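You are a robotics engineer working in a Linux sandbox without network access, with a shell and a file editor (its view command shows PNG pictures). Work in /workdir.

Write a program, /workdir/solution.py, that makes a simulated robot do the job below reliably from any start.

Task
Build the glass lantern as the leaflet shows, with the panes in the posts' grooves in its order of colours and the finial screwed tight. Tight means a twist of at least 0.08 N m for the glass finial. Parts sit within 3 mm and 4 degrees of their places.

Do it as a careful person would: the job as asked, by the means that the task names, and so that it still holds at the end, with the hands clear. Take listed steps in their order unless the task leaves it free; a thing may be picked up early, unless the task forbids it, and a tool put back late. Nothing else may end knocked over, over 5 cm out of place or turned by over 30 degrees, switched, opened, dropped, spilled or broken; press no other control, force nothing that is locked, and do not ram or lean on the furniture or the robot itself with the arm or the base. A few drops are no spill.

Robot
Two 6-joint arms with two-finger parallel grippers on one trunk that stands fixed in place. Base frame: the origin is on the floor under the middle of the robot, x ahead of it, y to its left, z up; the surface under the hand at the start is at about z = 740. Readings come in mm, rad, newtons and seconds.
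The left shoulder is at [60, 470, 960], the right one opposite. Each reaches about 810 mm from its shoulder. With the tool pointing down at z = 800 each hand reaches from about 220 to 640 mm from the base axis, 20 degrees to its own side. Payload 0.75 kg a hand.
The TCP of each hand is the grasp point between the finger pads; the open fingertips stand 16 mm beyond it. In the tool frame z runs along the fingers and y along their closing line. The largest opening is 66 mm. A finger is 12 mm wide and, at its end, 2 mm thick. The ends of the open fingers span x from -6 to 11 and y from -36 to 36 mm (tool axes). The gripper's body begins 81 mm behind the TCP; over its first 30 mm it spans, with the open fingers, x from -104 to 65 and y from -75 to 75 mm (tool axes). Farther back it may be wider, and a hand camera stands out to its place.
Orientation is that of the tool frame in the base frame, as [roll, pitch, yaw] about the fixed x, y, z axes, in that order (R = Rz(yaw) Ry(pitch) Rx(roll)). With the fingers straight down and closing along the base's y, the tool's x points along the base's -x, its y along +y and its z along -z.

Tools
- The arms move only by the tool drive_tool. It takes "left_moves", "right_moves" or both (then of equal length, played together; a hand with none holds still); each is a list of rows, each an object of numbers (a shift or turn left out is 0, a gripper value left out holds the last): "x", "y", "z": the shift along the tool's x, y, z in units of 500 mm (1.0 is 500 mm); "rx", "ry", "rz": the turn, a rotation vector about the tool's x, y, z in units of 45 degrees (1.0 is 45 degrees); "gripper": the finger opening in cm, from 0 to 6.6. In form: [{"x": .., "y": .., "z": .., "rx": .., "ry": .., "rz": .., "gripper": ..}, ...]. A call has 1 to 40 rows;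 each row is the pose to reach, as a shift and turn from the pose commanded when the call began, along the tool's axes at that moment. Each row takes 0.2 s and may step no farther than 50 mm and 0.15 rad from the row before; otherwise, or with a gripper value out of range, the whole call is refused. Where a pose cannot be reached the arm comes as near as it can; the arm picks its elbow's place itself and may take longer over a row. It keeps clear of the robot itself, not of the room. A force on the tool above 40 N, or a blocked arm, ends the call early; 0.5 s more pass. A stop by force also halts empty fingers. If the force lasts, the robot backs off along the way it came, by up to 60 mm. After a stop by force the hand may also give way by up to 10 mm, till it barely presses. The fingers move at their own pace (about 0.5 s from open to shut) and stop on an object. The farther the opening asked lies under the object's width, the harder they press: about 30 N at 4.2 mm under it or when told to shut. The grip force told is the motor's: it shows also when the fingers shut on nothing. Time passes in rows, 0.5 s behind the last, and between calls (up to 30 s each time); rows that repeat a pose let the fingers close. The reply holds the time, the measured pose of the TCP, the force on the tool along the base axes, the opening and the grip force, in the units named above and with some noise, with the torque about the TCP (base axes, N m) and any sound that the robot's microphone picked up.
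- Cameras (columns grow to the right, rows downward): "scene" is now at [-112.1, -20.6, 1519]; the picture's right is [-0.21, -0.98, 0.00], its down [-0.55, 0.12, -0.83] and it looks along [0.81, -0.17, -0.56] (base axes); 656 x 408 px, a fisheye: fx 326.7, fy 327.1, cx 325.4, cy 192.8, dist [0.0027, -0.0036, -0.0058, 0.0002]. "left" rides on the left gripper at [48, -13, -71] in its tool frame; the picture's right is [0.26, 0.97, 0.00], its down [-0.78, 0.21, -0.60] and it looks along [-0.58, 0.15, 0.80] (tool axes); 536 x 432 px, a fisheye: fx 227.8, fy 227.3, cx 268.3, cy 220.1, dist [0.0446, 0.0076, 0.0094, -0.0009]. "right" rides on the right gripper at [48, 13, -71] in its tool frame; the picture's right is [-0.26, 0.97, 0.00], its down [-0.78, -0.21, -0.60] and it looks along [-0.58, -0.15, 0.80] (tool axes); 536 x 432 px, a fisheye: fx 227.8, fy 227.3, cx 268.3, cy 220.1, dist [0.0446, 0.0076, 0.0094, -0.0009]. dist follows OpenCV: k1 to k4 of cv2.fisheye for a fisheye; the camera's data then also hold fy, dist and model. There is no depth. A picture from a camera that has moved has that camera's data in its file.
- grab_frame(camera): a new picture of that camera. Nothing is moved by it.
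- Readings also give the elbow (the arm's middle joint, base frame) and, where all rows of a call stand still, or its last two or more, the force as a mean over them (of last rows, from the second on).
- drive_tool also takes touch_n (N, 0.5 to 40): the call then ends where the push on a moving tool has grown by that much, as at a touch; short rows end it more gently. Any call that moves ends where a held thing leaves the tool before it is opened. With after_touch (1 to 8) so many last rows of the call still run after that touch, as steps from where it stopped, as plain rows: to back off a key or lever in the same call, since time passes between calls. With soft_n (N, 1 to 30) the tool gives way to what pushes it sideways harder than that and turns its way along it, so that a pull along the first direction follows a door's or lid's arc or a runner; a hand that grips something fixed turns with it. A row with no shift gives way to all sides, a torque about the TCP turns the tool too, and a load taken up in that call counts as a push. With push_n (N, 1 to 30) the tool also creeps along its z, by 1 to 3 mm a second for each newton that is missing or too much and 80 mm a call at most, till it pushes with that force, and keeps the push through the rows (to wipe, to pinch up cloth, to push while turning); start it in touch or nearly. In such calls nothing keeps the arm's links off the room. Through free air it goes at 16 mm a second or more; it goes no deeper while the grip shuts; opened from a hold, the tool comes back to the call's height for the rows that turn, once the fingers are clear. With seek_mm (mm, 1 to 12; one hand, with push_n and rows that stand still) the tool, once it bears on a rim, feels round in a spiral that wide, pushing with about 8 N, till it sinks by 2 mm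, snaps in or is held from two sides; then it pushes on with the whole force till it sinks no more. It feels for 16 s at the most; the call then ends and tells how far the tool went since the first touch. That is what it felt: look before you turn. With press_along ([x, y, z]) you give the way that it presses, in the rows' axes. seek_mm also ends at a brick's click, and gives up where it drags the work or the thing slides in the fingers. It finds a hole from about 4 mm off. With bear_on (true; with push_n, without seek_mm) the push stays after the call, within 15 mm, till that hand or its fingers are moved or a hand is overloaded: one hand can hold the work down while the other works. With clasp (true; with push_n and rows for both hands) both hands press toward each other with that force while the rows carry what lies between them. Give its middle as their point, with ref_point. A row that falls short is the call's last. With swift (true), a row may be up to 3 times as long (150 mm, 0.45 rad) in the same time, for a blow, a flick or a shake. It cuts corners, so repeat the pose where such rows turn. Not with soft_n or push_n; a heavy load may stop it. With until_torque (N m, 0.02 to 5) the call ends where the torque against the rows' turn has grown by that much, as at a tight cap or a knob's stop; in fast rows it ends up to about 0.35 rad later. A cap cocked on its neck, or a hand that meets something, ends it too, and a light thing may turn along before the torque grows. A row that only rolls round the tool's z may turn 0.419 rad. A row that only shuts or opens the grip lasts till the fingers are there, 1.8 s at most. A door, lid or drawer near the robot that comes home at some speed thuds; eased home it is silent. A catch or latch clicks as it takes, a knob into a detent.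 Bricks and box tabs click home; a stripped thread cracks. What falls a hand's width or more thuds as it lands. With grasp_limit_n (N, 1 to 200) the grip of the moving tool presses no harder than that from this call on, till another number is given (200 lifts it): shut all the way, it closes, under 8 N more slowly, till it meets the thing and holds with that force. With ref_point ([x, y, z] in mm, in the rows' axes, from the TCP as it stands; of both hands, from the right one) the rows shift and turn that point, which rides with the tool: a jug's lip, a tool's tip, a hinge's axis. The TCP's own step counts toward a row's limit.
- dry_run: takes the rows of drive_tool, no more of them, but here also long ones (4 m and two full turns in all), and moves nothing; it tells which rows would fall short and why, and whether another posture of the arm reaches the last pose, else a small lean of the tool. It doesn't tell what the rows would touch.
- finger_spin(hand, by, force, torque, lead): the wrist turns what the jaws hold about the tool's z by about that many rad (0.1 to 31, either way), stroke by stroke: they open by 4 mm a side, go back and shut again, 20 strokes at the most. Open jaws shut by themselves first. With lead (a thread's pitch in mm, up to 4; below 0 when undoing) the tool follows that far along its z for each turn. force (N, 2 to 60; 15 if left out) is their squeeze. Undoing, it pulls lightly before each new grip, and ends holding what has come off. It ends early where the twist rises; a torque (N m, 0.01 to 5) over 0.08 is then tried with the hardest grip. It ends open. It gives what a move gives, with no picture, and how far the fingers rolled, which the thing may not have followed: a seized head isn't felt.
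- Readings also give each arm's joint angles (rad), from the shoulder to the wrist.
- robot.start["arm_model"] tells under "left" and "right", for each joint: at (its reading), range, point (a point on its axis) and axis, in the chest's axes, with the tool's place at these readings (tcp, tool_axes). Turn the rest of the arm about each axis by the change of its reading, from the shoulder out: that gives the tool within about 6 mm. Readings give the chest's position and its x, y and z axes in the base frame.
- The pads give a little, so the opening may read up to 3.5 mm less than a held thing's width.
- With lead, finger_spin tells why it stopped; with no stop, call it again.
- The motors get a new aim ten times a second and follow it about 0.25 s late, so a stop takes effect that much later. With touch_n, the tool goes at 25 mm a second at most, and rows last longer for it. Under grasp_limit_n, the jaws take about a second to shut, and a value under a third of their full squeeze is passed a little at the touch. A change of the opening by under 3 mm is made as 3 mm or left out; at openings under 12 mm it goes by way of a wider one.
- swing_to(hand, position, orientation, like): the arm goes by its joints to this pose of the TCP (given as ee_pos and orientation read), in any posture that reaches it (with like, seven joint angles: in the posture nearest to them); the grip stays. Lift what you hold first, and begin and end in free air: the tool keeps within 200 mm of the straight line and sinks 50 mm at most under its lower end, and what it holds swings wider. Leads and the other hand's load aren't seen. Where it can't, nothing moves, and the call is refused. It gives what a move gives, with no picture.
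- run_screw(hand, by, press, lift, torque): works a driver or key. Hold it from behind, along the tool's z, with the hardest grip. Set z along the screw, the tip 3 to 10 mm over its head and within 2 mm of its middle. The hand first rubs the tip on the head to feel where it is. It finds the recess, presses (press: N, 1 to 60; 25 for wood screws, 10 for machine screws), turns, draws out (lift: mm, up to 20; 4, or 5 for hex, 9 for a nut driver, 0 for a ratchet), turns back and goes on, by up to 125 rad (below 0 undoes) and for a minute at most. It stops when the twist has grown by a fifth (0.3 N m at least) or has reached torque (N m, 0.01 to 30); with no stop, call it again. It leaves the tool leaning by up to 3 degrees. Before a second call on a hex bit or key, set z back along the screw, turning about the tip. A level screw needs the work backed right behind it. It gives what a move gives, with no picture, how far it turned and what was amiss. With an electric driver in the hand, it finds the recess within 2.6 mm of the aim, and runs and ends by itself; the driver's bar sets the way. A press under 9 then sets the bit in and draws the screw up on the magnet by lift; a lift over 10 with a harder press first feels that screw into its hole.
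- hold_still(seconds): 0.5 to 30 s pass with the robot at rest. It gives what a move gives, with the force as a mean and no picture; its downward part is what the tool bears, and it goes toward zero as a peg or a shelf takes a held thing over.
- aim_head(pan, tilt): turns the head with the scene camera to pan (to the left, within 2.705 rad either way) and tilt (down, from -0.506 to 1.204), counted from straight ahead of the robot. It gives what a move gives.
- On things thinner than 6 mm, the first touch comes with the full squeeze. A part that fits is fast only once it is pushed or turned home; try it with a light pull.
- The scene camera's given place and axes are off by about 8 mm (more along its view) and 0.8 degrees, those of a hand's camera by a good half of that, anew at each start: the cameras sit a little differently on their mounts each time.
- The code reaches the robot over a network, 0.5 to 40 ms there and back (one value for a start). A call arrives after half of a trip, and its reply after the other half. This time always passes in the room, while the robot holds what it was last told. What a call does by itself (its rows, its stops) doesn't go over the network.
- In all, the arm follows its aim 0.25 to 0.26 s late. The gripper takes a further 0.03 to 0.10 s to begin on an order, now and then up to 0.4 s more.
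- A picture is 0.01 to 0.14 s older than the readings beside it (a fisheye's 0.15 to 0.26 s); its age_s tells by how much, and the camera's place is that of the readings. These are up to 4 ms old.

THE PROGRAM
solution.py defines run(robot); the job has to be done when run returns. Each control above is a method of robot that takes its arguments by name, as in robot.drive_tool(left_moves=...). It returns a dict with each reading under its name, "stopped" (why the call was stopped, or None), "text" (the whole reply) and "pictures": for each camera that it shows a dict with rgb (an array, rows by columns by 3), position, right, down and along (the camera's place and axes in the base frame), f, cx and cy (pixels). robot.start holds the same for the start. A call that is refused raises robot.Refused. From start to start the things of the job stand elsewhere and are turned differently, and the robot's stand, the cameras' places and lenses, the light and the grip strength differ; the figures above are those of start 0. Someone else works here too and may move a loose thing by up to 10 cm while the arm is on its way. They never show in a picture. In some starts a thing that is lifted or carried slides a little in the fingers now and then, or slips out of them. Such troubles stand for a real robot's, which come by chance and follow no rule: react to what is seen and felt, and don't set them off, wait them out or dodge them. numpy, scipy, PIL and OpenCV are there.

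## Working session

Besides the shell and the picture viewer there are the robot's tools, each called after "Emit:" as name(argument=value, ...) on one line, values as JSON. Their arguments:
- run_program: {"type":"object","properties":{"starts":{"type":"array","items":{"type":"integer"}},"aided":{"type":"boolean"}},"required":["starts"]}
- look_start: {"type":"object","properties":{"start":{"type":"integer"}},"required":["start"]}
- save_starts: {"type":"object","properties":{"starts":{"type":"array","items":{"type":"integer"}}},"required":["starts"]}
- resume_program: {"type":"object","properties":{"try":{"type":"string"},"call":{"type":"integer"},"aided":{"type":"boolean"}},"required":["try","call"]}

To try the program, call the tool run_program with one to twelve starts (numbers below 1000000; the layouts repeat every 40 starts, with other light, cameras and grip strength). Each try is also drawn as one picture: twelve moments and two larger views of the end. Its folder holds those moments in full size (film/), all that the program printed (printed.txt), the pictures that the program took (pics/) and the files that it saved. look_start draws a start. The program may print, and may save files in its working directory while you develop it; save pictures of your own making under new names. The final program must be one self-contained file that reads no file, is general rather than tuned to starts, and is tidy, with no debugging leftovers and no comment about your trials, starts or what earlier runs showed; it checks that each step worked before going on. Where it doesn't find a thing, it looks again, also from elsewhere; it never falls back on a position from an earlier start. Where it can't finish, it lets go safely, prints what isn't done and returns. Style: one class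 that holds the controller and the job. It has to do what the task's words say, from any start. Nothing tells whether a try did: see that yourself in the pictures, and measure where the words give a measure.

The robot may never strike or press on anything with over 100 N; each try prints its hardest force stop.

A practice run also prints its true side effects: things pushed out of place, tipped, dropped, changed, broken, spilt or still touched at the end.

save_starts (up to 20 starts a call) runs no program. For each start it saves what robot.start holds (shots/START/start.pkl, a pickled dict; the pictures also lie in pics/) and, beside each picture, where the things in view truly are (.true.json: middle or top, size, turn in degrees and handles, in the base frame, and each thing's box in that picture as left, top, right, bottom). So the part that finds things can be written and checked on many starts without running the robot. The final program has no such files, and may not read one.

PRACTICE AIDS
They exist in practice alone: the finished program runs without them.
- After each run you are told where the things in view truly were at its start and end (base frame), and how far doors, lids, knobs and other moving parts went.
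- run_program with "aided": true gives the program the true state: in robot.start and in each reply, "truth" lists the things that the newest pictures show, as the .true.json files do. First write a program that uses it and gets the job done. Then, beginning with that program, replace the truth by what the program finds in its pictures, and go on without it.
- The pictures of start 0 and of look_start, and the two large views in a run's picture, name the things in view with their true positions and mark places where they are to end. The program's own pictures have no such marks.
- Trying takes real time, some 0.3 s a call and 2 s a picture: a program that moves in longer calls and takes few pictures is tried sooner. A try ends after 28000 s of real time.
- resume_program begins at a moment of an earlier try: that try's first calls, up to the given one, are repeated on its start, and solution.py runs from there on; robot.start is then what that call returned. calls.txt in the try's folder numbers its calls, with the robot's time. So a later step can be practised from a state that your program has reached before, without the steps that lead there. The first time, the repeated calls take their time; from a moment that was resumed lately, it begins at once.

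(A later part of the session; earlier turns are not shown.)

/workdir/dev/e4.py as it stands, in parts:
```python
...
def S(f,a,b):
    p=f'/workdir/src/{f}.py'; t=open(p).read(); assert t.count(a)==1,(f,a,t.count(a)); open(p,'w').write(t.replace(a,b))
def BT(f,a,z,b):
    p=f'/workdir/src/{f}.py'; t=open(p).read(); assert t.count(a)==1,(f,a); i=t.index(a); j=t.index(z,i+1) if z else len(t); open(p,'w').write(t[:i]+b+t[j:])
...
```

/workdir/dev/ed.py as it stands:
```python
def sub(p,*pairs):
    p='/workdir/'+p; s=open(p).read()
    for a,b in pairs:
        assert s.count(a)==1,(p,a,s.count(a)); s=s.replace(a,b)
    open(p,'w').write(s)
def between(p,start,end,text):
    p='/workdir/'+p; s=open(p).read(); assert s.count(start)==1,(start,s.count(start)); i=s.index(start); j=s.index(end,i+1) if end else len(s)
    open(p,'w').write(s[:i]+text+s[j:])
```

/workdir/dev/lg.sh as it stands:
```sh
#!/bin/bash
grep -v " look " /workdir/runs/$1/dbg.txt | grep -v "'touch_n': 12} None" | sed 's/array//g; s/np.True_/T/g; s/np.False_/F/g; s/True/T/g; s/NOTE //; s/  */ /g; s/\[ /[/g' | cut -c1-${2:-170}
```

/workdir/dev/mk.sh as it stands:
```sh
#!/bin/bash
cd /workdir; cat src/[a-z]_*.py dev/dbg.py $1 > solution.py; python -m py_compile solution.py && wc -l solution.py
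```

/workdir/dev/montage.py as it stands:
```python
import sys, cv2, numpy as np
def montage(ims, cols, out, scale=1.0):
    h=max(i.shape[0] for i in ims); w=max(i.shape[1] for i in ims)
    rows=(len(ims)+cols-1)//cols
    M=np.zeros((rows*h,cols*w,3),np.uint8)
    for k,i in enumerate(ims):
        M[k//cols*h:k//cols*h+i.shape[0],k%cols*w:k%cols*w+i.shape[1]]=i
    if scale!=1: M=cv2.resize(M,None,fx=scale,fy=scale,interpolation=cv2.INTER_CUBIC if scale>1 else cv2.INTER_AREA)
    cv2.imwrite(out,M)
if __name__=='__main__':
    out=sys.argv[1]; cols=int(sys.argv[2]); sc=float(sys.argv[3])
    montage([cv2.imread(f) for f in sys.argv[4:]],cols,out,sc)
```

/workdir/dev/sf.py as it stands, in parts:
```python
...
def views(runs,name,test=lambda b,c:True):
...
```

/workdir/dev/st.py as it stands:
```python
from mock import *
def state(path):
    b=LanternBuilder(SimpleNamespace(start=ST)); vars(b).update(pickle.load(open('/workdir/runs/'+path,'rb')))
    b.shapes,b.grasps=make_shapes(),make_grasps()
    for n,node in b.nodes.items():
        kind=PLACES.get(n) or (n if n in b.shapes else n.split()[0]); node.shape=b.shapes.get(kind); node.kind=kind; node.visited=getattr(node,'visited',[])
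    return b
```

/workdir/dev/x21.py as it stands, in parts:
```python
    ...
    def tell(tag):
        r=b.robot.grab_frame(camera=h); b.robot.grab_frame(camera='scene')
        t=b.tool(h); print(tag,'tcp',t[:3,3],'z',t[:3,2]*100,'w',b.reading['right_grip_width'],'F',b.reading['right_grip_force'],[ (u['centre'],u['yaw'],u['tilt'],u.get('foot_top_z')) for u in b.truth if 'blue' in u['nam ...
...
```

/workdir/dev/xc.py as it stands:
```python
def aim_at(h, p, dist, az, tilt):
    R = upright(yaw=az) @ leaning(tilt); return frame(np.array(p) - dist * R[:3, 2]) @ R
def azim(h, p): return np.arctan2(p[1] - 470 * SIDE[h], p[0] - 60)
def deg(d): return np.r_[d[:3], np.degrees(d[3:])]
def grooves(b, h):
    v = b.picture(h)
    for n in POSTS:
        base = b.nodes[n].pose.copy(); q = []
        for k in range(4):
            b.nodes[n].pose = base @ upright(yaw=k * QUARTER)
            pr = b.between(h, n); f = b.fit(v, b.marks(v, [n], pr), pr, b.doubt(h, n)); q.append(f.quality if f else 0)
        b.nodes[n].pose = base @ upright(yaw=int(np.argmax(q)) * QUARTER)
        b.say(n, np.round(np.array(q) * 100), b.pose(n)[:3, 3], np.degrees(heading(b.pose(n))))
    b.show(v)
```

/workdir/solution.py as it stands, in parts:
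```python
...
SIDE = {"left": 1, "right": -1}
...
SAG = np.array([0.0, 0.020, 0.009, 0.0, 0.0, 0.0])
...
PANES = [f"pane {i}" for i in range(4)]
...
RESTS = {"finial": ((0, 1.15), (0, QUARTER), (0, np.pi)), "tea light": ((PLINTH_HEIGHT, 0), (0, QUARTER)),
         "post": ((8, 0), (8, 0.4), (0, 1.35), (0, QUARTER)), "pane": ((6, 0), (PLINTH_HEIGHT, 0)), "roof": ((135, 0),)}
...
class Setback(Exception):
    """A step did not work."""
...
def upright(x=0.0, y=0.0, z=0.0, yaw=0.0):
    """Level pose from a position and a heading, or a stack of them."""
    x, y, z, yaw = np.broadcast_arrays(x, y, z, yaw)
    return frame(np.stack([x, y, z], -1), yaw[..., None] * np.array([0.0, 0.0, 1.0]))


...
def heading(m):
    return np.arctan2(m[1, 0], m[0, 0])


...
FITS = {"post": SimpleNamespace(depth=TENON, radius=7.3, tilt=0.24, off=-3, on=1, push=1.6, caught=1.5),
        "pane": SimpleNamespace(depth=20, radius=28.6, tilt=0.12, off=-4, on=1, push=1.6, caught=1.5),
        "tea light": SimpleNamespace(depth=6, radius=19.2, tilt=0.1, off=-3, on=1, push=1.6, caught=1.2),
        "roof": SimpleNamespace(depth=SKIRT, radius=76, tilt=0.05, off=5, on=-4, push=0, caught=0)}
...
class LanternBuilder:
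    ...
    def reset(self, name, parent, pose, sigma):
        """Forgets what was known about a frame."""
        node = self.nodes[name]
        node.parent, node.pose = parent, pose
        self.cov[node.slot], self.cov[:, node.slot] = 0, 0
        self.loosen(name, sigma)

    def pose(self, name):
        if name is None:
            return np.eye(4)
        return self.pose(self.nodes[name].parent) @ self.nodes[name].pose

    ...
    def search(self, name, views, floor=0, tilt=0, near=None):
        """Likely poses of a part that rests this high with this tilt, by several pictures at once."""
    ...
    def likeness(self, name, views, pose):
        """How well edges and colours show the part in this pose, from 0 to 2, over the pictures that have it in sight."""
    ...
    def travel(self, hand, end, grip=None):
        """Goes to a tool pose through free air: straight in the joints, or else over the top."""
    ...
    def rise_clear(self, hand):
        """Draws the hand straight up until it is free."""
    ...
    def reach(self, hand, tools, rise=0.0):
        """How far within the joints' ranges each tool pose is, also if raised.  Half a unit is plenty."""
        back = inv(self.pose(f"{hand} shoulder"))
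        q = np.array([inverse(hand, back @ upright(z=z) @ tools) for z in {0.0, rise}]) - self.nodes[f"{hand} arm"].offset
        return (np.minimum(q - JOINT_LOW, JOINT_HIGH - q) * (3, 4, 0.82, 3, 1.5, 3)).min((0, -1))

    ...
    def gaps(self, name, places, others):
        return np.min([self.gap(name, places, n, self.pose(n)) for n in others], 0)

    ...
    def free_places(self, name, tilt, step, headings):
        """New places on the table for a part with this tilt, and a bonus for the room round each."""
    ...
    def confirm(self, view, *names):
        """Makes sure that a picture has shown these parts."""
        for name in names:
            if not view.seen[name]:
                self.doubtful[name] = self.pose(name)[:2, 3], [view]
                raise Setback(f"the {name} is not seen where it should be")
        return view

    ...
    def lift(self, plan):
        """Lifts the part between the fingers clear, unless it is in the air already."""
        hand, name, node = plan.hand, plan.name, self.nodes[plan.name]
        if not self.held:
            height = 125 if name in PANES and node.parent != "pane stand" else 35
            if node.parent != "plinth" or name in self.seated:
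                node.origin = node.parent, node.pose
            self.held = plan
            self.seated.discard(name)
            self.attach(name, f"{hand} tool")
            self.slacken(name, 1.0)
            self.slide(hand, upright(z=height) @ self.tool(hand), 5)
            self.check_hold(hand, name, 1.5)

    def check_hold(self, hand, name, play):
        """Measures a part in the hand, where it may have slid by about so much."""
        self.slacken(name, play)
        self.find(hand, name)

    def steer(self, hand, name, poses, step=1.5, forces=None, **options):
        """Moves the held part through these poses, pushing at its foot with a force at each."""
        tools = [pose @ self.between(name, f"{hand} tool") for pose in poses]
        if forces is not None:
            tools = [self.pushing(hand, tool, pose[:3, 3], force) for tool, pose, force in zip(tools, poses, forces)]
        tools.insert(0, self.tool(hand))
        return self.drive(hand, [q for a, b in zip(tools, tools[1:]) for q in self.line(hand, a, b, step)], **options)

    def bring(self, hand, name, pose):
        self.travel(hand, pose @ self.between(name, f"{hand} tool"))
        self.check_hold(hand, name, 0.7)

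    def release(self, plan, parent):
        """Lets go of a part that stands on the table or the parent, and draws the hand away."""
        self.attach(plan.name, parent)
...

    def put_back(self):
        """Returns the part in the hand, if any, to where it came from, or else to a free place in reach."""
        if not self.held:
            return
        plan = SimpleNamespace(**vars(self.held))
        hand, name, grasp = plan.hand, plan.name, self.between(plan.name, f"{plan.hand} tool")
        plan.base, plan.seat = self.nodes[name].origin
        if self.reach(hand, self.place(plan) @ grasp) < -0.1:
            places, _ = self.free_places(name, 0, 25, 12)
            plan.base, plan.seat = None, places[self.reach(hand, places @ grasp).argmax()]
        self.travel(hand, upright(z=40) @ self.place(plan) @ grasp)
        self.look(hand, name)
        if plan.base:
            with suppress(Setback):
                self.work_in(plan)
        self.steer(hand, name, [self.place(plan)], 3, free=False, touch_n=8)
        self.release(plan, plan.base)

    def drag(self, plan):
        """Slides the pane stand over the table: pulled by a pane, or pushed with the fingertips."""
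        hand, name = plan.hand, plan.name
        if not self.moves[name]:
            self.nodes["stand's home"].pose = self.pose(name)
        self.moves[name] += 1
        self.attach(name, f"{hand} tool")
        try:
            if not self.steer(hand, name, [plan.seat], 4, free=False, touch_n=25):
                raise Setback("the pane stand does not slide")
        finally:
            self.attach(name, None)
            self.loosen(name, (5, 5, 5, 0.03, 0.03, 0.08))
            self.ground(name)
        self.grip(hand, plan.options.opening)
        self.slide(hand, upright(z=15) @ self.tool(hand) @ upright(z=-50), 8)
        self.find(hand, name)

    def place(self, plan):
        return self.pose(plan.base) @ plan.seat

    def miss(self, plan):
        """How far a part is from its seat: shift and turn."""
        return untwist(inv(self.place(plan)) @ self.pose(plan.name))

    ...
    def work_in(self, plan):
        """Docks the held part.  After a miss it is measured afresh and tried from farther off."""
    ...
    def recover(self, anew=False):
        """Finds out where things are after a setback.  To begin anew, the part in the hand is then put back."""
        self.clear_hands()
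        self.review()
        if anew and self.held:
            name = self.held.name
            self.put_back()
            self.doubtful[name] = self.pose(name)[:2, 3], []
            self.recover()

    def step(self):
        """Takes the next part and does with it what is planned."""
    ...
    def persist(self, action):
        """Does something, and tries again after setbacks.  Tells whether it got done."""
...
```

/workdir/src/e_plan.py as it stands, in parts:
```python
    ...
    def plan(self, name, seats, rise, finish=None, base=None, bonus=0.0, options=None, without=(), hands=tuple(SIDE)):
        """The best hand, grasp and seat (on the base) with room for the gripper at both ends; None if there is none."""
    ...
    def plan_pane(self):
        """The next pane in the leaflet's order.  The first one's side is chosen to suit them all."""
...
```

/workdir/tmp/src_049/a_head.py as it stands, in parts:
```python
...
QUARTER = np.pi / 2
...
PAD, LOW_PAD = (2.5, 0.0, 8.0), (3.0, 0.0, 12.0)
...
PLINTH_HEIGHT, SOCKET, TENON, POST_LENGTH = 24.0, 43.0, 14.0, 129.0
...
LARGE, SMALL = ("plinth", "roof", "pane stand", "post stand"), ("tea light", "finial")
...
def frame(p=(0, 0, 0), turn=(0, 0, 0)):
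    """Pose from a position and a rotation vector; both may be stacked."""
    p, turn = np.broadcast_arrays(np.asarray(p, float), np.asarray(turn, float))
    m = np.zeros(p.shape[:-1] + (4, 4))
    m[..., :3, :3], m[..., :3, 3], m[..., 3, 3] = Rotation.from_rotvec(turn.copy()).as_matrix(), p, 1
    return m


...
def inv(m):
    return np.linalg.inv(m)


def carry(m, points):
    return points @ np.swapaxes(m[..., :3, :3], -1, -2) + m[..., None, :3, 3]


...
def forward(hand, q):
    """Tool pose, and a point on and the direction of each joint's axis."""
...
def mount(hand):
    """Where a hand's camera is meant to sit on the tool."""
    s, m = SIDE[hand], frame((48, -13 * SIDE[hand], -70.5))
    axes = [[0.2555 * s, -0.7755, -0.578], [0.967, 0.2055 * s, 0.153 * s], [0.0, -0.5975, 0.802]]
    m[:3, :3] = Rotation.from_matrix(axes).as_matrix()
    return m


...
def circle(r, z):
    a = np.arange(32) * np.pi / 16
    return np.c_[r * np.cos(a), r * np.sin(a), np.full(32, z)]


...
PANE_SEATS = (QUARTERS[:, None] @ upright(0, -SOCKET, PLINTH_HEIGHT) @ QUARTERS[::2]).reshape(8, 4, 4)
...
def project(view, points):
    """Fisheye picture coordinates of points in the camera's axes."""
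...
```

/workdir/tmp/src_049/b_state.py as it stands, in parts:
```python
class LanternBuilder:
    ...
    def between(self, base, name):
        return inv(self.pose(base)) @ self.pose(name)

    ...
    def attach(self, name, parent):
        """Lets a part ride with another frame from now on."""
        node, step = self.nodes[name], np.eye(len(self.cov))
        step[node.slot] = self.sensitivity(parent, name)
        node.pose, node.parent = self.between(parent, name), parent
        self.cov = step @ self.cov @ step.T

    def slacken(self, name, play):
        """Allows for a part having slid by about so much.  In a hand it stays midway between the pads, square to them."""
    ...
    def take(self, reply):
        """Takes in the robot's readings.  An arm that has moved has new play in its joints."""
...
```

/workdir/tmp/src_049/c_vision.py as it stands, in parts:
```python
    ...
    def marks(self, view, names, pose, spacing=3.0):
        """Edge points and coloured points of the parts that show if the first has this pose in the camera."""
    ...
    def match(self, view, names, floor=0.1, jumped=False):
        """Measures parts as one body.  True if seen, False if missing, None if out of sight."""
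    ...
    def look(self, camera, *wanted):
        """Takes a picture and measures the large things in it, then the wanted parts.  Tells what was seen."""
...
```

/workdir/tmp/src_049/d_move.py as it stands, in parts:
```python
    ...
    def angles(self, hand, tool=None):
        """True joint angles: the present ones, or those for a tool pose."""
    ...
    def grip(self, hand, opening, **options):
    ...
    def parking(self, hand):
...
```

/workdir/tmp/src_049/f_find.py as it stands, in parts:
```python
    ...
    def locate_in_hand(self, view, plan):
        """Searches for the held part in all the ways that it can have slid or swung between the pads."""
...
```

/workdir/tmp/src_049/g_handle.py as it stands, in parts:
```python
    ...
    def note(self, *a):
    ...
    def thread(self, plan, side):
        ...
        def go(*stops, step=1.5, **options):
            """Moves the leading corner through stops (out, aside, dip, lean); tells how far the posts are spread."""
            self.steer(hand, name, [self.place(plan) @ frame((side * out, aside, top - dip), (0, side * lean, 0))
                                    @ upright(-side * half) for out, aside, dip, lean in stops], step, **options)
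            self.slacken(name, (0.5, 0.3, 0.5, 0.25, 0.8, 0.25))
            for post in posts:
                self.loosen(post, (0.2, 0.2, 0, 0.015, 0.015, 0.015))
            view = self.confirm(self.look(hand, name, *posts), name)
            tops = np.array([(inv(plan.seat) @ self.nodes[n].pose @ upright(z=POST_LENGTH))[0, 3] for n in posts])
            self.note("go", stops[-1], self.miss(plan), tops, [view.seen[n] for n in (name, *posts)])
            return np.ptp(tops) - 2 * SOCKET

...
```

View /workdir/tmp/m1.png

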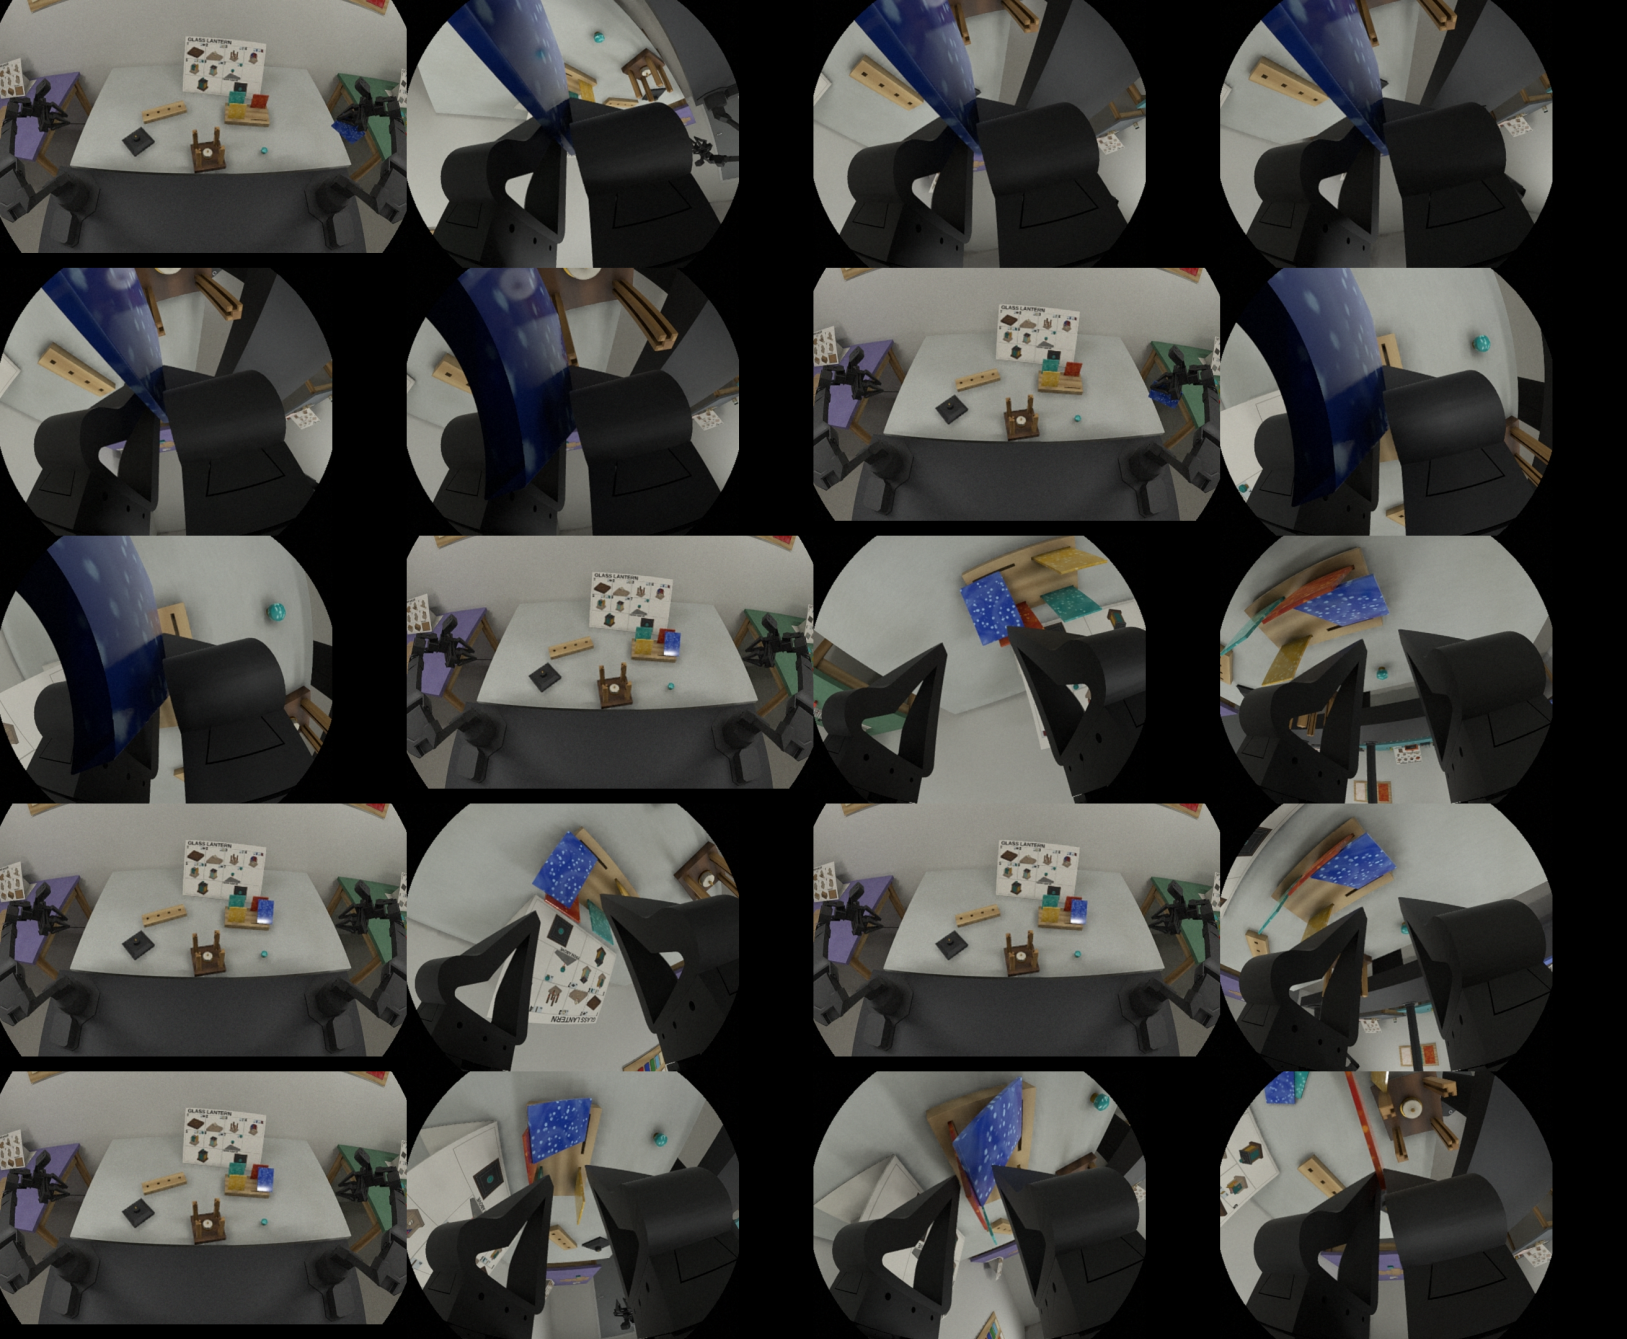

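```bash
cd /workdir/dev; cat > r2.py <<'EOF'
from st import *
from PIL import Image
from montage import montage
P='/workdir/runs/051_start533/pics/'
b=state('052_start533/state159.pkl'); plan=b.plan_pane(); name=plan.name; h='right'
class R:
    def grab_frame(s,camera): return {'pictures':{camera:s.d}}
b.robot=R()
b.report=lambda v,n,m,f,seen: print('   ',n,len(m.points),f'q{f.quality:.2f} c{f.colour:.2f} s{f.surprise:.0f}',seen)
b.note=lambda *a: print('   NOTE',*a)
def load(k,w):
    d=json.load(open(P+f'{k}_right.json')); d['rgb']=np.array(Image.open(P+f'{k}_right.png').convert('RGB')); b.robot.d=d
    cam=np.eye(4); cam[:3,:3]=Rotation.from_matrix(np.c_[d['right'],d['down'],d['along']]).as_matrix(); cam[:3,3]=d['position']
    tool=cam@inv(mount('right')); l=forward('left',b.joints['left'])[0]
    e=lambda m: Rotation.from_matrix(m[:3,:3]).as_euler('xyz')
    b.take({'right_ee_pos':tool[:3,3],'right_orientation':e(tool),'left_ee_pos':l[:3,3],'left_orientation':e(l),'right_grip_width':w,'left_grip_width':66})
def hold():
    g=inv(b.nodes[name].pose)@frame(PAD); return f'pad {g[:3,3]} lean {np.arctan2(g[0,2],-g[2,2]):.2f}'
out=[]
def draw(v):
    im=np.ascontiguousarray(v.rgb.astype(np.uint8)[...,::-1]); prior=b.between(h,name); im=cv2.resize(im,None,fx=2,fy=2,interpolation=cv2.INTER_CUBIC)
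    for u in project(v,carry(prior,b.marks(v,[name],prior).points)): cv2.circle(im,tuple((2*u+.5).round().astype(int)),1,(0,255,0),-1)
    out.append(im[:480,360:660])
b.joints['left']=b.angles('left',b.parking('left'))
if __name__=='__main__':
  for k in (206,208,210): load(k,24); print(k); b.look(h,name)
  b.attach(name,'right tool'); b.held=plan; b.slacken(name,1.0); print(hold())
  import copy
  for k,play in ((213,1.5),(215,.7),(217,.5),(220,.5)):
    load(k,3.3); print(k); b.slacken(name,play); v=b.look(h,name); print(' ',hold()); draw(v)
    kept=copy.deepcopy(({n:{**vars(x),'shape':None} for n,x in b.nodes.items()},b.cov))
    t=time.time(); b.locate_in_hand(v,plan); print('  wide',hold(),time.time()-t); b.match(v,[name]); print('  wide',hold()); draw(v)
    for n,x in kept[0].items(): vars(b.nodes[n]).update({**x,'shape':b.nodes[n].shape})
    b.cov=kept[1]
  montage(out,4,'/workdir/tmp/m2.png',1)
EOF
timeout 400 python r2.py
```

```text
206
    pane stand 280 q0.68 c0.73 s18 True
    post stand 71 q0.91 c0.76 s1 True
    pane 1 115 q0.92 c0.54 s2 True
208
    pane stand 267 q0.67 c0.69 s4 True
    post stand 65 q0.92 c0.75 s0 True
    pane 1 159 q0.94 c0.57 s2 True
210
    pane stand 253 q0.71 c0.55 s2 True
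    post stand 66 q0.89 c0.66 s0 True
    pane 1 208 q0.94 c0.33 s2 True
pad [-0.32 -0.02 95.67] lean 0.30
213
    pane stand 176 q0.67 c0.93 s4 True
   NOTE jump pane 1 [ -1.77  -4.5  -23.35  -0.04   0.    -0.01] 0.7522728418332355 0.9564980707615166 0.6854630417848346 0.9046160833018952
    pane 1 102 q0.94 c0.40 s7 True
  pad [  0.86  -0.37 120.72] lean 0.30
  wide pad [  0.86  -0.29 120.81] lean 0.30 3.138821840286255
    pane 1 99 q0.96 c0.51 s0 True
  wide pad [  0.81  -0.29 120.93] lean 0.30
215
    plinth 111 q0.60 c0.72 s0 True
    post stand 109 q0.89 c0.88 s1 True
   NOTE jump pane 1 [-23.91  -1.83   1.03  -0.02   0.22   0.  ] 0.729538767376635 1.0960717718743986 0.5348309415535443 0.906430638992655
    pane 1 164 q0.91 c0.76 s0 True
  pad [ -1.87  -0.31 122.34] lean 0.52
  wide pad [ -1.88  -0.35 122.29] lean 0.52 3.305441379547119
    pane 1 164 q0.91 c0.76 s0 True
  wide pad [ -1.84  -0.36 122.23] lean 0.52
217
    plinth 50 q0.88 c0.39 s3 True
    roof 67 q0.74 c0.92 s0 True
    post stand 142 q0.91 c0.84 s1 True
    pane 1 165 q0.83 c0.75 s1 True
  pad [ -1.7   -0.18 122.21] lean 0.52
  wide pad [ -1.15  -0.36 121.09] lean 0.52 3.1340296268463135
    pane 1 165 q0.85 c0.75 s0 True
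  wide pad [ -1.1   -0.34 121.12] lean 0.52
220
    plinth 29 q0.73 c0.40 s1 True
    roof 142 q0.73 c0.83 s1 True
    post stand 149 q0.86 c0.84 s1 True
   NOTE jump pane 1 [-9.17 -0.1   1.   -0.    0.08  0.01] 0.8536439711398521 1.0570481811369183 0.6794166680581439 0.8742052583223089
    pane 1 166 q0.92 c0.63 s0 True
  pad [ -2.14  -0.26 121.42] lean 0.60
  wide pad [ -2.15  -0.3  121.37] lean 0.60 3.179349422454834
    pane 1 168 q0.93 c0.63 s0 True
  wide pad [ -2.07  -0.3  121.29] lean 0.60
```

View /workdir/tmp/m2.png

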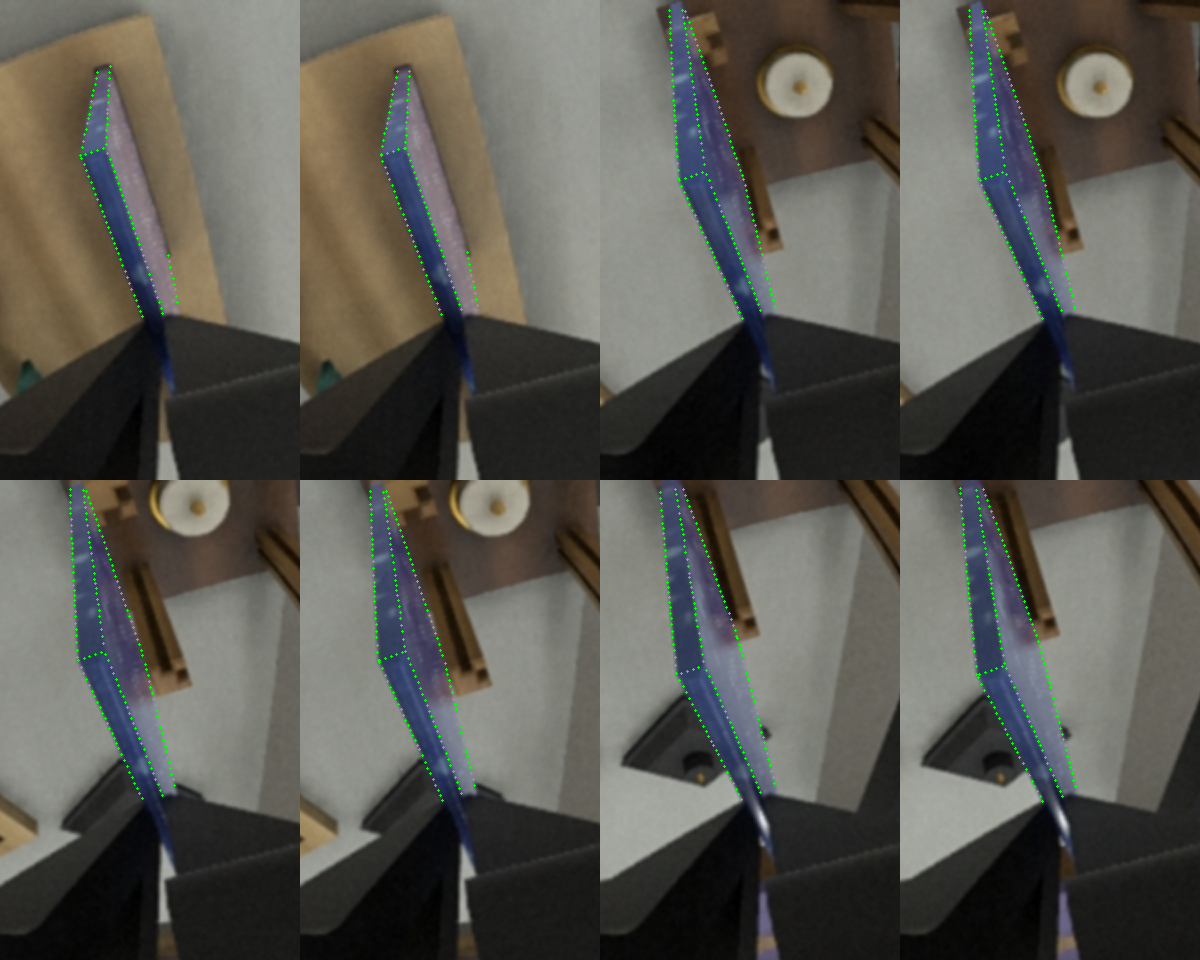

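```bash
cd /workdir/dev; cp -r ../src ../tmp/src_050; cat > e15.py <<'EOF'
from e4 import *
S(G,"""            self.check_hold(hand, name, 1.5)
""","""            self.check_hold(hand, name, 1.5)
            self.mind_hold()
""")
S(G,"""    def steer(self, hand, name, poses""",'''    def mind_hold(self):
        """Puts the held part back, to be taken anew, if it has slid or swung too far for the fingers to guide it."""
        name = self.held.name
        now, planned = inv(self.nodes[name].pose) @ frame(PAD), self.held.grasp @ frame(PAD)
        self.note("hold", name, now[2, 3] - planned[2, 3], np.arccos(min(now[2, :3] @ planned[2, :3], 1)))
        if now[2, 3] > planned[2, 3] + 14 or now[2, :3] @ planned[2, :3] < np.cos(0.4):
            self.put_back()
            raise Setback(f"the {name} has slid too far in the fingers")

    def steer(self, hand, name, poses''')
S(G,"""        self.check_hold(hand, name, 0.7)

    def release""","""        self.check_hold(hand, name, 0.7)
        self.mind_hold()

    def release""")
BT(G,"    def put_back(self):","    def drag(",'''    def put_back(self):
        """Returns the part in the hand, if any, to where it came from, or else to a free place in reach."""
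        if not self.held:
            return
        plan = SimpleNamespace(**vars(self.held))
        hand, name = plan.hand, plan.name
        plan.base, plan.seat = self.nodes[name].origin
        plan.grasp = self.between(name, f"{hand} tool")
        if np.linalg.norm(self.miss(plan)[:3]) > (FITS[self.nodes[name].kind].depth - 1 if plan.base else 30):
            if self.reach(hand, self.place(plan) @ plan.grasp) < -0.1:
                places, _ = self.free_places(name, 0, 25, 12)
                plan.base, plan.seat = None, places[self.reach(hand, places @ plan.grasp).argmax()]
            self.rise_clear(hand)
            self.travel(hand, upright(z=40) @ self.place(plan) @ plan.grasp)
            self.look(hand, name)
            if plan.base:
                with suppress(Setback):
                    self.work_in(plan)
        self.steer(hand, name, [self.place(plan)], 3, free=False, touch_n=8)
        self.note("back", self.miss(plan))
        self.release(plan, plan.base)
        self.doubtful[name] = self.pose(name)[:2, 3], []

''')
S(G,"""            view = self.confirm(self.look(hand, name, *posts), name)
""","""            view = self.confirm(self.look(hand, name, *posts), name)
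            self.mind_hold()
""")
S(H,"""            name = self.held.name
            self.put_back()
            self.doubtful[name] = self.pose(name)[:2, 3], []
            self.recover()
""","""            self.put_back()
            self.recover()
""")
EOF
python e15.py; cat > x22.py <<'EOF'
def job(b):
    b.load('052_start533/state159.pkl'); b.doubtful={}; plan=b.plan_pane(); name=plan.name; h='right'
    b.take(b.robot.start); b.aim={k:b.joints[k]-SAG for k in SIDE}
    node=b.nodes[name]; node.origin=node.parent,node.pose; b.held=plan
    b.reset(name,'right tool',inv(plan.grasp)@upright(z=SLID),(1,1,1,.01,.01,.01)); b.slacken(name,1.0)
    first=[1]
    def go():
        if first:
            first.pop(); b.check_hold(h,name,1.5); b.mind_hold()
        b.step()
    b.persist(go); b.persist(b.put_back); b.persist(b.clear_hands); b.look('scene')
EOF
cd ..; dev/mk.sh "dev/xc.py dev/x22.py"; echo "SLID=-25" >> solution.py
```

```text
2044 solution.py
```

Emit:
resume_program(try="051_start533", call=185)

```text
start 533: the program ran to its end; ended at 434 s after 68 calls; force stops 0; side effects: none; picture: runs/054_start533/film.png
truly, at the start (base frame, mm): lantern plinth middle [372.0, 15.0, 755.0], turned 58.0 degrees; grooved corner post middle [526.0, 270.0, 812.0], turned -70.0 degrees; grooved corner post middle [545.0, 218.0, 812.0], turned -70.0 degrees; grooved corner post middle [565.0, 167.0, 812.0], turned 20.0 degrees; grooved corner post middle [584.0, 115.0, 812.0], turned -160.0 degrees; teal lantern pane middle [582.0, -164.0, 802.0], turned -95.0 degrees; yellow lantern pane middle [503.0, -157.0, 802.0], turned -95.0 degrees; red lantern pane middle [569.0, -275.0, 802.0], turned -95.0 degrees; blue lantern pane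 middle [493.0, -268.0, 802.0], turned -95.0 degrees; battery tea light middle [401.0, -248.0, 759.0], turned -136.0 degrees; lantern roof middle [379.0, 294.0, 765.0], turned 44.0 degrees; glass finial middle [326.0, -267.0, 754.0], turned 73.0 degrees; pane stand middle [536.0, -216.0, 753.0], turned -95.0 degrees
truly, at the end (base frame, mm): lantern plinth middle [304.0, -22.0, 755.0], turned 100.0 degrees; grooved corner post middle [354.0, -57.0, 814.0], turned 100.0 degrees; grooved corner post middle [339.0, 28.0, 814.0], turned -170.0 degrees; grooved corner post middle [269.0, -71.0, 814.0], turned 10.0 degrees; grooved corner post middle [254.0, 13.0, 814.0], turned -79.0 degrees; teal lantern pane middle [582.0, -164.0, 802.0], turned -95.0 degrees; yellow lantern pane middle [503.0, -157.0, 802.0], turned -95.0 degrees; red lantern pane middle [569.0, -275.0, 802.0], turned -95.0 degrees; blue lantern pane middle [346.0, -15.0, 820.0], turned -80.0 degrees; battery tea light middle [305.0, -21.0, 783.0], turned -139.0 degrees; lantern roof middle [379.0, 294.0, 765.0], turned 44.0 degrees; glass finial middle [326.0, -267.0, 754.0], turned 73.0 degrees
Setback: the pane 1 has slid too far in the fingers
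```

```bash
cd /workdir; cp tmp/final_050.py solution.py; dev/lg.sh 054_start533 150 | head -60; grep " look " runs/054_start533/dbg.txt | head -14 | cut -c1-200
```

```text
[160 321s] jump pane 1 [-25. -6.1 1.3 -3.1 12.6 -0.5] 0.76 1.07 0.61 0.91 F [-1.8 -2.2 -1.9]
[160 321s] hold pane 1 26.15 0.22 F [-1.8 -2.2 -1.9]
[163 327s] jump pane 1 [0.4 0.7 0.5 0.3 -0.3 0.2] 1.01 1.11 0.87 0.95 F [0.2 -0.5 -0.1]
[163 327s] ease [5.5 5.5 5.5 5.5] [9.9 9.1 9.7 8.8] F [0.2 -0.5 -0.1]
[165 328s] jump pane 1 [-2.6 0.8 -0.4 0.4 1.2 -0.2] 1.02 1.08 0.88 0.93 F [2.7 0.3 -1.3]
[167 330s] jump pane 1 [-2.3 0.8 -0.4 0.4 1.1 -0.2] 1.0 1.09 0.86 0.94 F [0.2 0.5 -0.2]
[167 330s] dock pane 1 [-3.1 0.8 0.4 0.7 1.5 -0.1] F [0.2 0.5 -0.2]
[169 341s] swept [4.7 4.4 18.5 -4.4 4.3 0.2] F [-0.7 0.2 4.5]
[170 341s] jump pane 1 [11.9 2.6 4. 1.2 -6.4 0.4] 0.78 0.93 0.6 0.81 F [-0.7 0.2 4.5]
[170 341s] seen [13.4 8. 19.9 -2.4 -0.3 1.5] F [-0.7 0.2 4.5]
[173 344s] ease [5.5 5.5 5.5 5.5] [9.6 8.8 10. 9.1] F [0.3 -0.5 -2. ]
[177 350s] dock pane 1 [-0.1 -3.3 1.9 -0.4 0. -0.2] F [1. -0.5 0.1]
[179 363s] swept [2.3 3.2 15.8 -4.6 4.8 0.1] F [1.1 0.4 0.9]
[180 363s] seen [1.2 0.9 15.8 -5.6 5.2 0. ] F [1.1 0.4 0.9]
[181 368s] home [-2.4 0.5 -0.1 0. 0.2 -0.1] F [-0.8 -0.4 5.9]
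[182 368s] REPLY drive_tool {'touch_n': 8} None | right joints allow a turn about the tool's z of: [4.538, -1.396]
[182 369s] back [-1.7 -1. 0.2 -0.2 0.1 -0.2] F [-2.2 -1.3 1.5]
[184 372s] SETBACK the pane 1 has slid too far in the fingers F [0.5 -0.1 -1.3]
[190 378s] DUMP 190
[190 378s] PLAN pane 1 glaze right 0.54 0.3 [43. -0. 24.] F
[198 388s] pick pane 1 [0.9 1. 0.8 -0.3 0.1 0.1] F [2.8 0.5 -0.6]
[199 389s] width 3.4 24.1 F [3.1 1. -0.1]
[201 391s] hold pane 1 -0.36 0.01 F [0. -1. -3.1]
[203 394s] hold pane 1 -0.0 0.01 F [-3.2 -3.9 -2.4]
[203 394s] ease [2.6 5.5] [2.6 8.3] F [-3.2 -3.9 -2.4]
[205 396s] hold pane 1 -0.31 0.0 F [1.9 3.4 -0.4]
[205 396s] go (28, 0, -8, 0.2) [5.5 -4.1 130.1 -0.4 -11.2 -0.3] [-43.2 42.7] [T, T, T] F [1.9 3.4 -0.4]
[207 398s] hold pane 1 -0.39 0.0 F [0.3 0. -0.3]
[207 398s] go (28, 0, 8, 0.2) [8.9 1. 116.8 0. -11.7 -0.2] [-42.9 42.7] [T, T, T] F [0.3 0. -0.3]
[209 403s] hold pane 1 -0.31 0.0 F [-0.4 -0.8 -0.5]
[209 403s] go (44, 0, 8, 0.17) [-5.9 2. 111.9 0.5 -10. 0.3] [-48.3 42.5] [T, T, T] F [-0.4 -0.8 -0.5]
[211 408s] hold pane 1 -0.13 0.0 F [-1.6 -2.8 -1.7]
[211 408s] go (38.5, 0, 11, 0) [-1.7 0.5 103.3 0.4 0. -0. ] [-44.8 42.8] [T, T, T] F [-1.6 -2.8 -1.7]
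[213 412s] hold pane 1 0.09 0.0 F [0.1 0.3 -0.1]
[213 412s] go (38.5, 0, 20, 0) [4. -2.9 97.6 -0.7 -0.4 -0.2] [-43.2 46. ] [T, T, T] F [0.1 0.3 -0.1]
[215 413s] hold pane 1 0.21 0.0 F [-0.5 0.9 -0.8]
[215 413s] go (38.5, 0, 24, 0) [0.9 -0.4 91.5 -0.1 -0. -0. ] [-43.4 47.8] [T, T, T] F [-0.5 0.9 -0.8]
[217 415s] hold pane 1 0.28 0.0 F [0.2 0.9 -0.3]
[217 415s] go (38.5, 0, 40, 0) [-0.6 0.8 75.3 0. 0. -0.3] [-44. 47.] [T, T, T] F [0.2 0.9 -0.3]
[219 418s] hold pane 1 0.19 0.0 F [0.1 0.6 -0.4]
[219 418s] go (38.5, 0, 65, 0) [0.7 -0.3 50.7 -0.2 -0.1 0. ] [-43.4 46.7] [T, T, T] F [0.1 0.6 -0.4]
[220 423s] home [-0.3 0.8 -0.8 0.5 0. 0.1] F [0.2 -0.6 3.3]
[223 426s] seated pane 1 [-0.3 0.9 -1. 0.2 0.1 0.1] F [-0.7 -0.7 -2. ]
[160 321s] look 67 right plinth 114 q0.62 c0.73 s1, post stand 109 q0.88 c0.87 s0, pane 1 161 q0.91 c0.76 s5
[163 327s] look 68 right plinth 108 q0.76 c0.78 s2, pane stand 204 q0.65 c0.95 s5, pane 1 163 q0.94 c0.54 s0
[165 328s] look 69 right plinth 77 q0.79 c0.78 s4, pane stand 215 q0.74 c0.84 s10, pane 1 162 q0.95 c0.46 s0
[167 330s] look 70 right plinth 75 q0.81 c0.75 s1, pane stand 220 q0.72 c0.84 s12, pane 1 163 q0.94 c0.50 s0
[170 341s] look 71 right plinth 80 q0.79 c0.78 s1, pane stand 186 q0.68 c0.85 s4, pane 1 161 q0.94 c0.40 s3
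[173 344s] look 73 right plinth 91 q0.79 c0.74 s2, pane stand 201 q0.61 c0.87 s2, pane 1 162 q0.93 c0.43 s0
[175 349s] look 74 right plinth 42 q0.84 c0.50 s0, pane stand 227 q0.73 c0.79 s11, pane 1 163 q0.92 c0.35 s0
[177 350s] look 75 right plinth 38 q0.88 c0.50 s1, pane stand 220 q0.71 c0.84 s11, pane 1 164 q0.93 c0.40 s0
[180 363s] look 76 right plinth 29 q0.92 c0.50 s1, pane stand 213 q0.72 c0.85 s1, pane 1 131 q0.90 c0.46 s7
[188 378s] look 77 scene plinth 106 q0.75 c0.89 s1, roof 146 q0.67 c0.97 s0, pane stand 240 q0.81 c0.96 s1, post stand 86 q0.94 c0.84 s0, finial 26 q0.88 c0.94 s0
[189 378s] look 78 left plinth 82 q0.90 c0.86 s0, roof 243 q0.75 c0.97 s1, post stand 97 q0.94 c0.89 s1, finial 22 q0.81 c0.67 s0
[190 378s] look 79 right plinth 91 q0.88 c0.93 s0, roof 26 q0.72 c0.72 s0, pane stand 305 q0.73 c0.96 s3, finial 37 q0.92 c0.82 s1
[192 383s] look 80 right plinth 28 q0.88 c0.50 s1, pane stand 278 q0.66 c0.71 s3, post stand 66 q0.92 c0.76 s0, pane 1 119 q0.95 c0.57 s2
[194 385s] look 81 right pane stand 266 q0.71 c0.69 s2, post stand 66 q0.91 c0.73 s0, pane 1 154 q0.97 c0.59 s3
```

```bash
cd /workdir/dev; cat > r3.py <<'EOF'
from r2 import *
b.report=lambda *a: None; b.note=lambda *a: None
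def scene(k):
    d=json.load(open(P+f'{k}_scene.json')); d['rgb']=np.array(Image.open(P+f'{k}_scene.png').convert('RGB')); b.robot.d=d; return b.look('scene')
b.nodes['plinth'].pose=b.nodes['plinth'].pose
for ks in ((286,288,290,292,294,296),(314,316,318,320,322),(326,328,330,332,334)):
    load(ks[1],44); views=[scene(ks[0])]
    for k in ks[1:]:
        load(k,44); views.append(b.look('right'))
        finds=[p for rest in RESTS['pane'] for p in b.search(name,views,*rest,np.array([493,-268.]))]
        print(k,[(tuple(p[:3,3].round()),round(np.degrees(heading(p))%180),round(b.likeness(name,views,p),2), round(float(b.gaps(name,p,[n for n in PANES if n!=name])))) for p in finds],flush=True)
print('true panes',[round(b.likeness(n,views,b.pose(n)),2) for n in PANES], [round(b.likeness(n,views[:2],b.pose(n)),2) for n in PANES])
EOF
timeout 500 python r3.py 2>&1 | sed 's/np.float64//g'; cd ..; dev/mk.sh "dev/xc.py dev/x22.py"; echo "SLID=0" >> solution.py
```

```text
288 [(((508.0), (-323.0), (746.0)), 165, (1.39), 21), (((534.0), (-324.0), (746.0)), 173, (1.37), 12), (((493.0), (-289.0), (764.0)), 93, (1.26), 55), (((502.0), (-317.0), (764.0)), 164, (1.33), 21)]
290 [(((513.0), (-325.0), (746.0)), 165, (1.39), 22), (((531.0), (-324.0), (746.0)), 0, (1.32), 8), (((507.0), (-291.0), (764.0)), 52, (1.36), 34), (((516.0), (-319.0), (764.0)), 179, (1.25), 7)]
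292 [(((513.0), (-325.0), (746.0)), 163, (1.37), 23), (((532.0), (-324.0), (746.0)), 175, (1.35), 12), (((521.0), (-300.0), (764.0)), 51, (1.42), 19), (((497.0), (-321.0), (764.0)), 167, (1.38), 25)]
294 [(((529.0), (-325.0), (746.0)), 179, (1.36), 10), (((506.0), (-317.0), (746.0)), 153, (1.27), 26), (((541.0), (-309.0), (764.0)), 51, (1.33), -2), (((520.0), (-302.0), (764.0)), 95, (1.41), 39)]
296 [(((529.0), (-324.0), (746.0)), 180, (1.27), 8), (((566.0), (-303.0), (746.0)), 64, (1.26), -7), (((557.0), (-299.0), (764.0)), 60, (1.25), -12), (((520.0), (-302.0), (764.0)), 96, (1.36), 38)]
316 [(((511.0), (-325.0), (746.0)), 167, (1.37), 21), (((484.0), (-317.0), (746.0)), 167, (1.29), 38), (((494.0), (-291.0), (764.0)), 96, (1.3), 56), (((501.0), (-318.0), (764.0)), 162, (1.35), 21)]
318 [(((504.0), (-324.0), (746.0)), 168, (1.37), 20), (((521.0), (-328.0), (746.0)), 162, (1.36), 25), (((508.0), (-292.0), (764.0)), 50, (1.35), 32), (((506.0), (-322.0), (764.0)), 165, (1.39), 21)]
320 [(((502.0), (-323.0), (746.0)), 168, (1.39), 20), (((529.0), (-328.0), (746.0)), 171, (1.37), 17), (((522.0), (-299.0), (764.0)), 50, (1.37), 17), (((498.0), (-320.0), (764.0)), 165, (1.31), 24)]
322 [(((516.0), (-326.0), (746.0)), 165, (1.34), 22), (((563.0), (-303.0), (746.0)), 66, (1.28), -9), (((511.0), (-314.0), (764.0)), 9, (1.29), 12), (((535.0), (-304.0), (764.0)), 82, (1.36), 23)]
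328 [(((510.0), (-324.0), (746.0)), 161, (1.33), 25), (((490.0), (-318.0), (746.0)), 163, (1.29), 32), (((492.0), (-290.0), (764.0)), 94, (1.22), 55), (((505.0), (-319.0), (764.0)), 168, (1.35), 16)]
330 [(((517.0), (-326.0), (746.0)), 165, (1.33), 21), (((566.0), (-303.0), (746.0)), 62, (1.3), -6), (((511.0), (-290.0), (764.0)), 47, (1.27), 27), (((516.0), (-321.0), (764.0)), 165, (1.32), 17)]
332 [(((516.0), (-324.0), (746.0)), 163, (1.38), 21), (((564.0), (-303.0), (746.0)), 65, (1.3), -7), (((517.0), (-321.0), (764.0)), 165, (1.36), 17), (((517.0), (-293.0), (764.0)), 19, (1.41), 10)]
334 [(((517.0), (-325.0), (746.0)), 164, (1.35), 21), (((560.0), (-302.0), (746.0)), 71, (1.38), -9), (((531.0), (-304.0), (764.0)), 37, (1.34), 1), (((516.0), (-319.0), (764.0)), 169, (1.27), 12)]
true panes [(1.54), (0.97), (1.04), (1.53)] [(1.69), (0.92), (1.05), (1.7)]
2044 solution.py
```

Emit:
resume_program(try="051_start533", call=183)

```text
start 533: the program ran to its end; ended at 388 s after 47 calls; force stops 0; side effects: none; picture: runs/055_start533/film.png
truly, at the start (base frame, mm): lantern plinth middle [372.0, 15.0, 755.0], turned 58.0 degrees; grooved corner post middle [526.0, 270.0, 812.0], turned -70.0 degrees; grooved corner post middle [545.0, 218.0, 812.0], turned -70.0 degrees; grooved corner post middle [565.0, 167.0, 812.0], turned 20.0 degrees; grooved corner post middle [584.0, 115.0, 812.0], turned -160.0 degrees; teal lantern pane middle [582.0, -164.0, 802.0], turned -95.0 degrees; yellow lantern pane middle [503.0, -157.0, 802.0], turned -95.0 degrees; red lantern pane middle [569.0, -275.0, 802.0], turned -95.0 degrees; blue lantern pane middle [493.0, -268.0, 802.0], turned -95.0 degrees; battery tea light middle [401.0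, -248.0, 759.0], turned -136.0 degrees; lantern roof middle [379.0, 294.0, 765.0], turned 44.0 degrees; glass finial middle [326.0, -267.0, 754.0], turned 73.0 degrees; pane stand middle [536.0, -216.0, 753.0], turned -95.0 degrees
truly, at the end (base frame, mm): lantern plinth middle [304.0, -22.0, 755.0], turned 100.0 degrees; grooved corner post middle [354.0, -57.0, 814.0], turned 100.0 degrees; grooved corner post middle [339.0, 28.0, 814.0], turned -169.0 degrees; grooved corner post middle [269.0, -71.0, 814.0], turned 10.0 degrees; grooved corner post middle [254.0, 13.0, 814.0], turned -79.0 degrees; teal lantern pane middle [582.0, -164.0, 802.0], turned -95.0 degrees; yellow lantern pane middle [503.0, -157.0, 802.0], turned -95.0 degrees; red lantern pane middle [571.0, -275.0, 802.0], turned -95.0 degrees; blue lantern pane middle [346.0, -15.0, 820.0], turned -80.0 degrees; battery tea light middle [305.0, -21.0, 783.0], turned -139.0 degrees; lantern roof middle [379.0, 294.0, 765.0], turned 44.0 degrees; glass finial middle [326.0, -267.0, 754.0], turned 73.0 degrees
Setback: the pane 1 has slid too far in the fingers
```

```bash
cd /workdir/dev; cat > e16.py <<'EOF'
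from e4 import *
S(A,"""(0, 1.35), (0, QUARTER)), "pane": ((6, 0), (PLINTH_HEIGHT, 0)), "roof": ((135, 0),)}""","""(0, 1.35), (0, QUARTER)), "roof": ((135, 0),)}""")
S(F,"""            finds += self.search(name, views) if name in LARGE + SMALL else []
""","""            finds += self.search(name, views) if name in LARGE + SMALL else []
            finds += [self.pose(name), *self.pose("plinth") @ PANE_SEATS[::2]] if name in PANES else []
""")
S(F,"""        Near the place where it was lost it may also lie toppled or on another part, which takes a close look to tell.\"\"\"
""","""        Near the place where it was lost it may also lie toppled or on another part, which takes a close look to tell.
        A pane can only stand where it stood, or between two posts.\"\"\"
""")
EOF
python e16.py; cat > x23.py <<'EOF'
def job(b):
    b.load('052_start533/state159.pkl'); b.doubtful={}; plan=b.plan_pane(); name=plan.name; h='right'
    b.take(b.robot.start); b.aim={k:b.joints[k]-SAG for k in SIDE}
    node=b.nodes[name]; node.origin=node.parent,node.pose; b.held=plan
    b.reset(name,'right tool',inv(plan.grasp),(1,1,1,.01,.01,.01)); b.slacken(name,1.0)
    first=[1]; drop=[1]; mind=b.mind_hold
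    def mind2():
        mind()
        if drop and np.hypot(*b.miss(plan)[:2])<4 and b.miss(plan)[2]<60:
            drop.pop(); b.grip(h,12); raise Setback('let go')
    b.mind_hold=mind2
    def go():
        if first:
            first.pop(); b.check_hold(h,name,1.5); b.mind_hold()
        b.step()
    b.persist(go); b.persist(b.put_back); b.persist(b.clear_hands); b.look('scene'); print(b.seated)
EOF
cd ..; dev/mk.sh "dev/xc.py dev/x23.py"
```

```text
2051 solution.py
```

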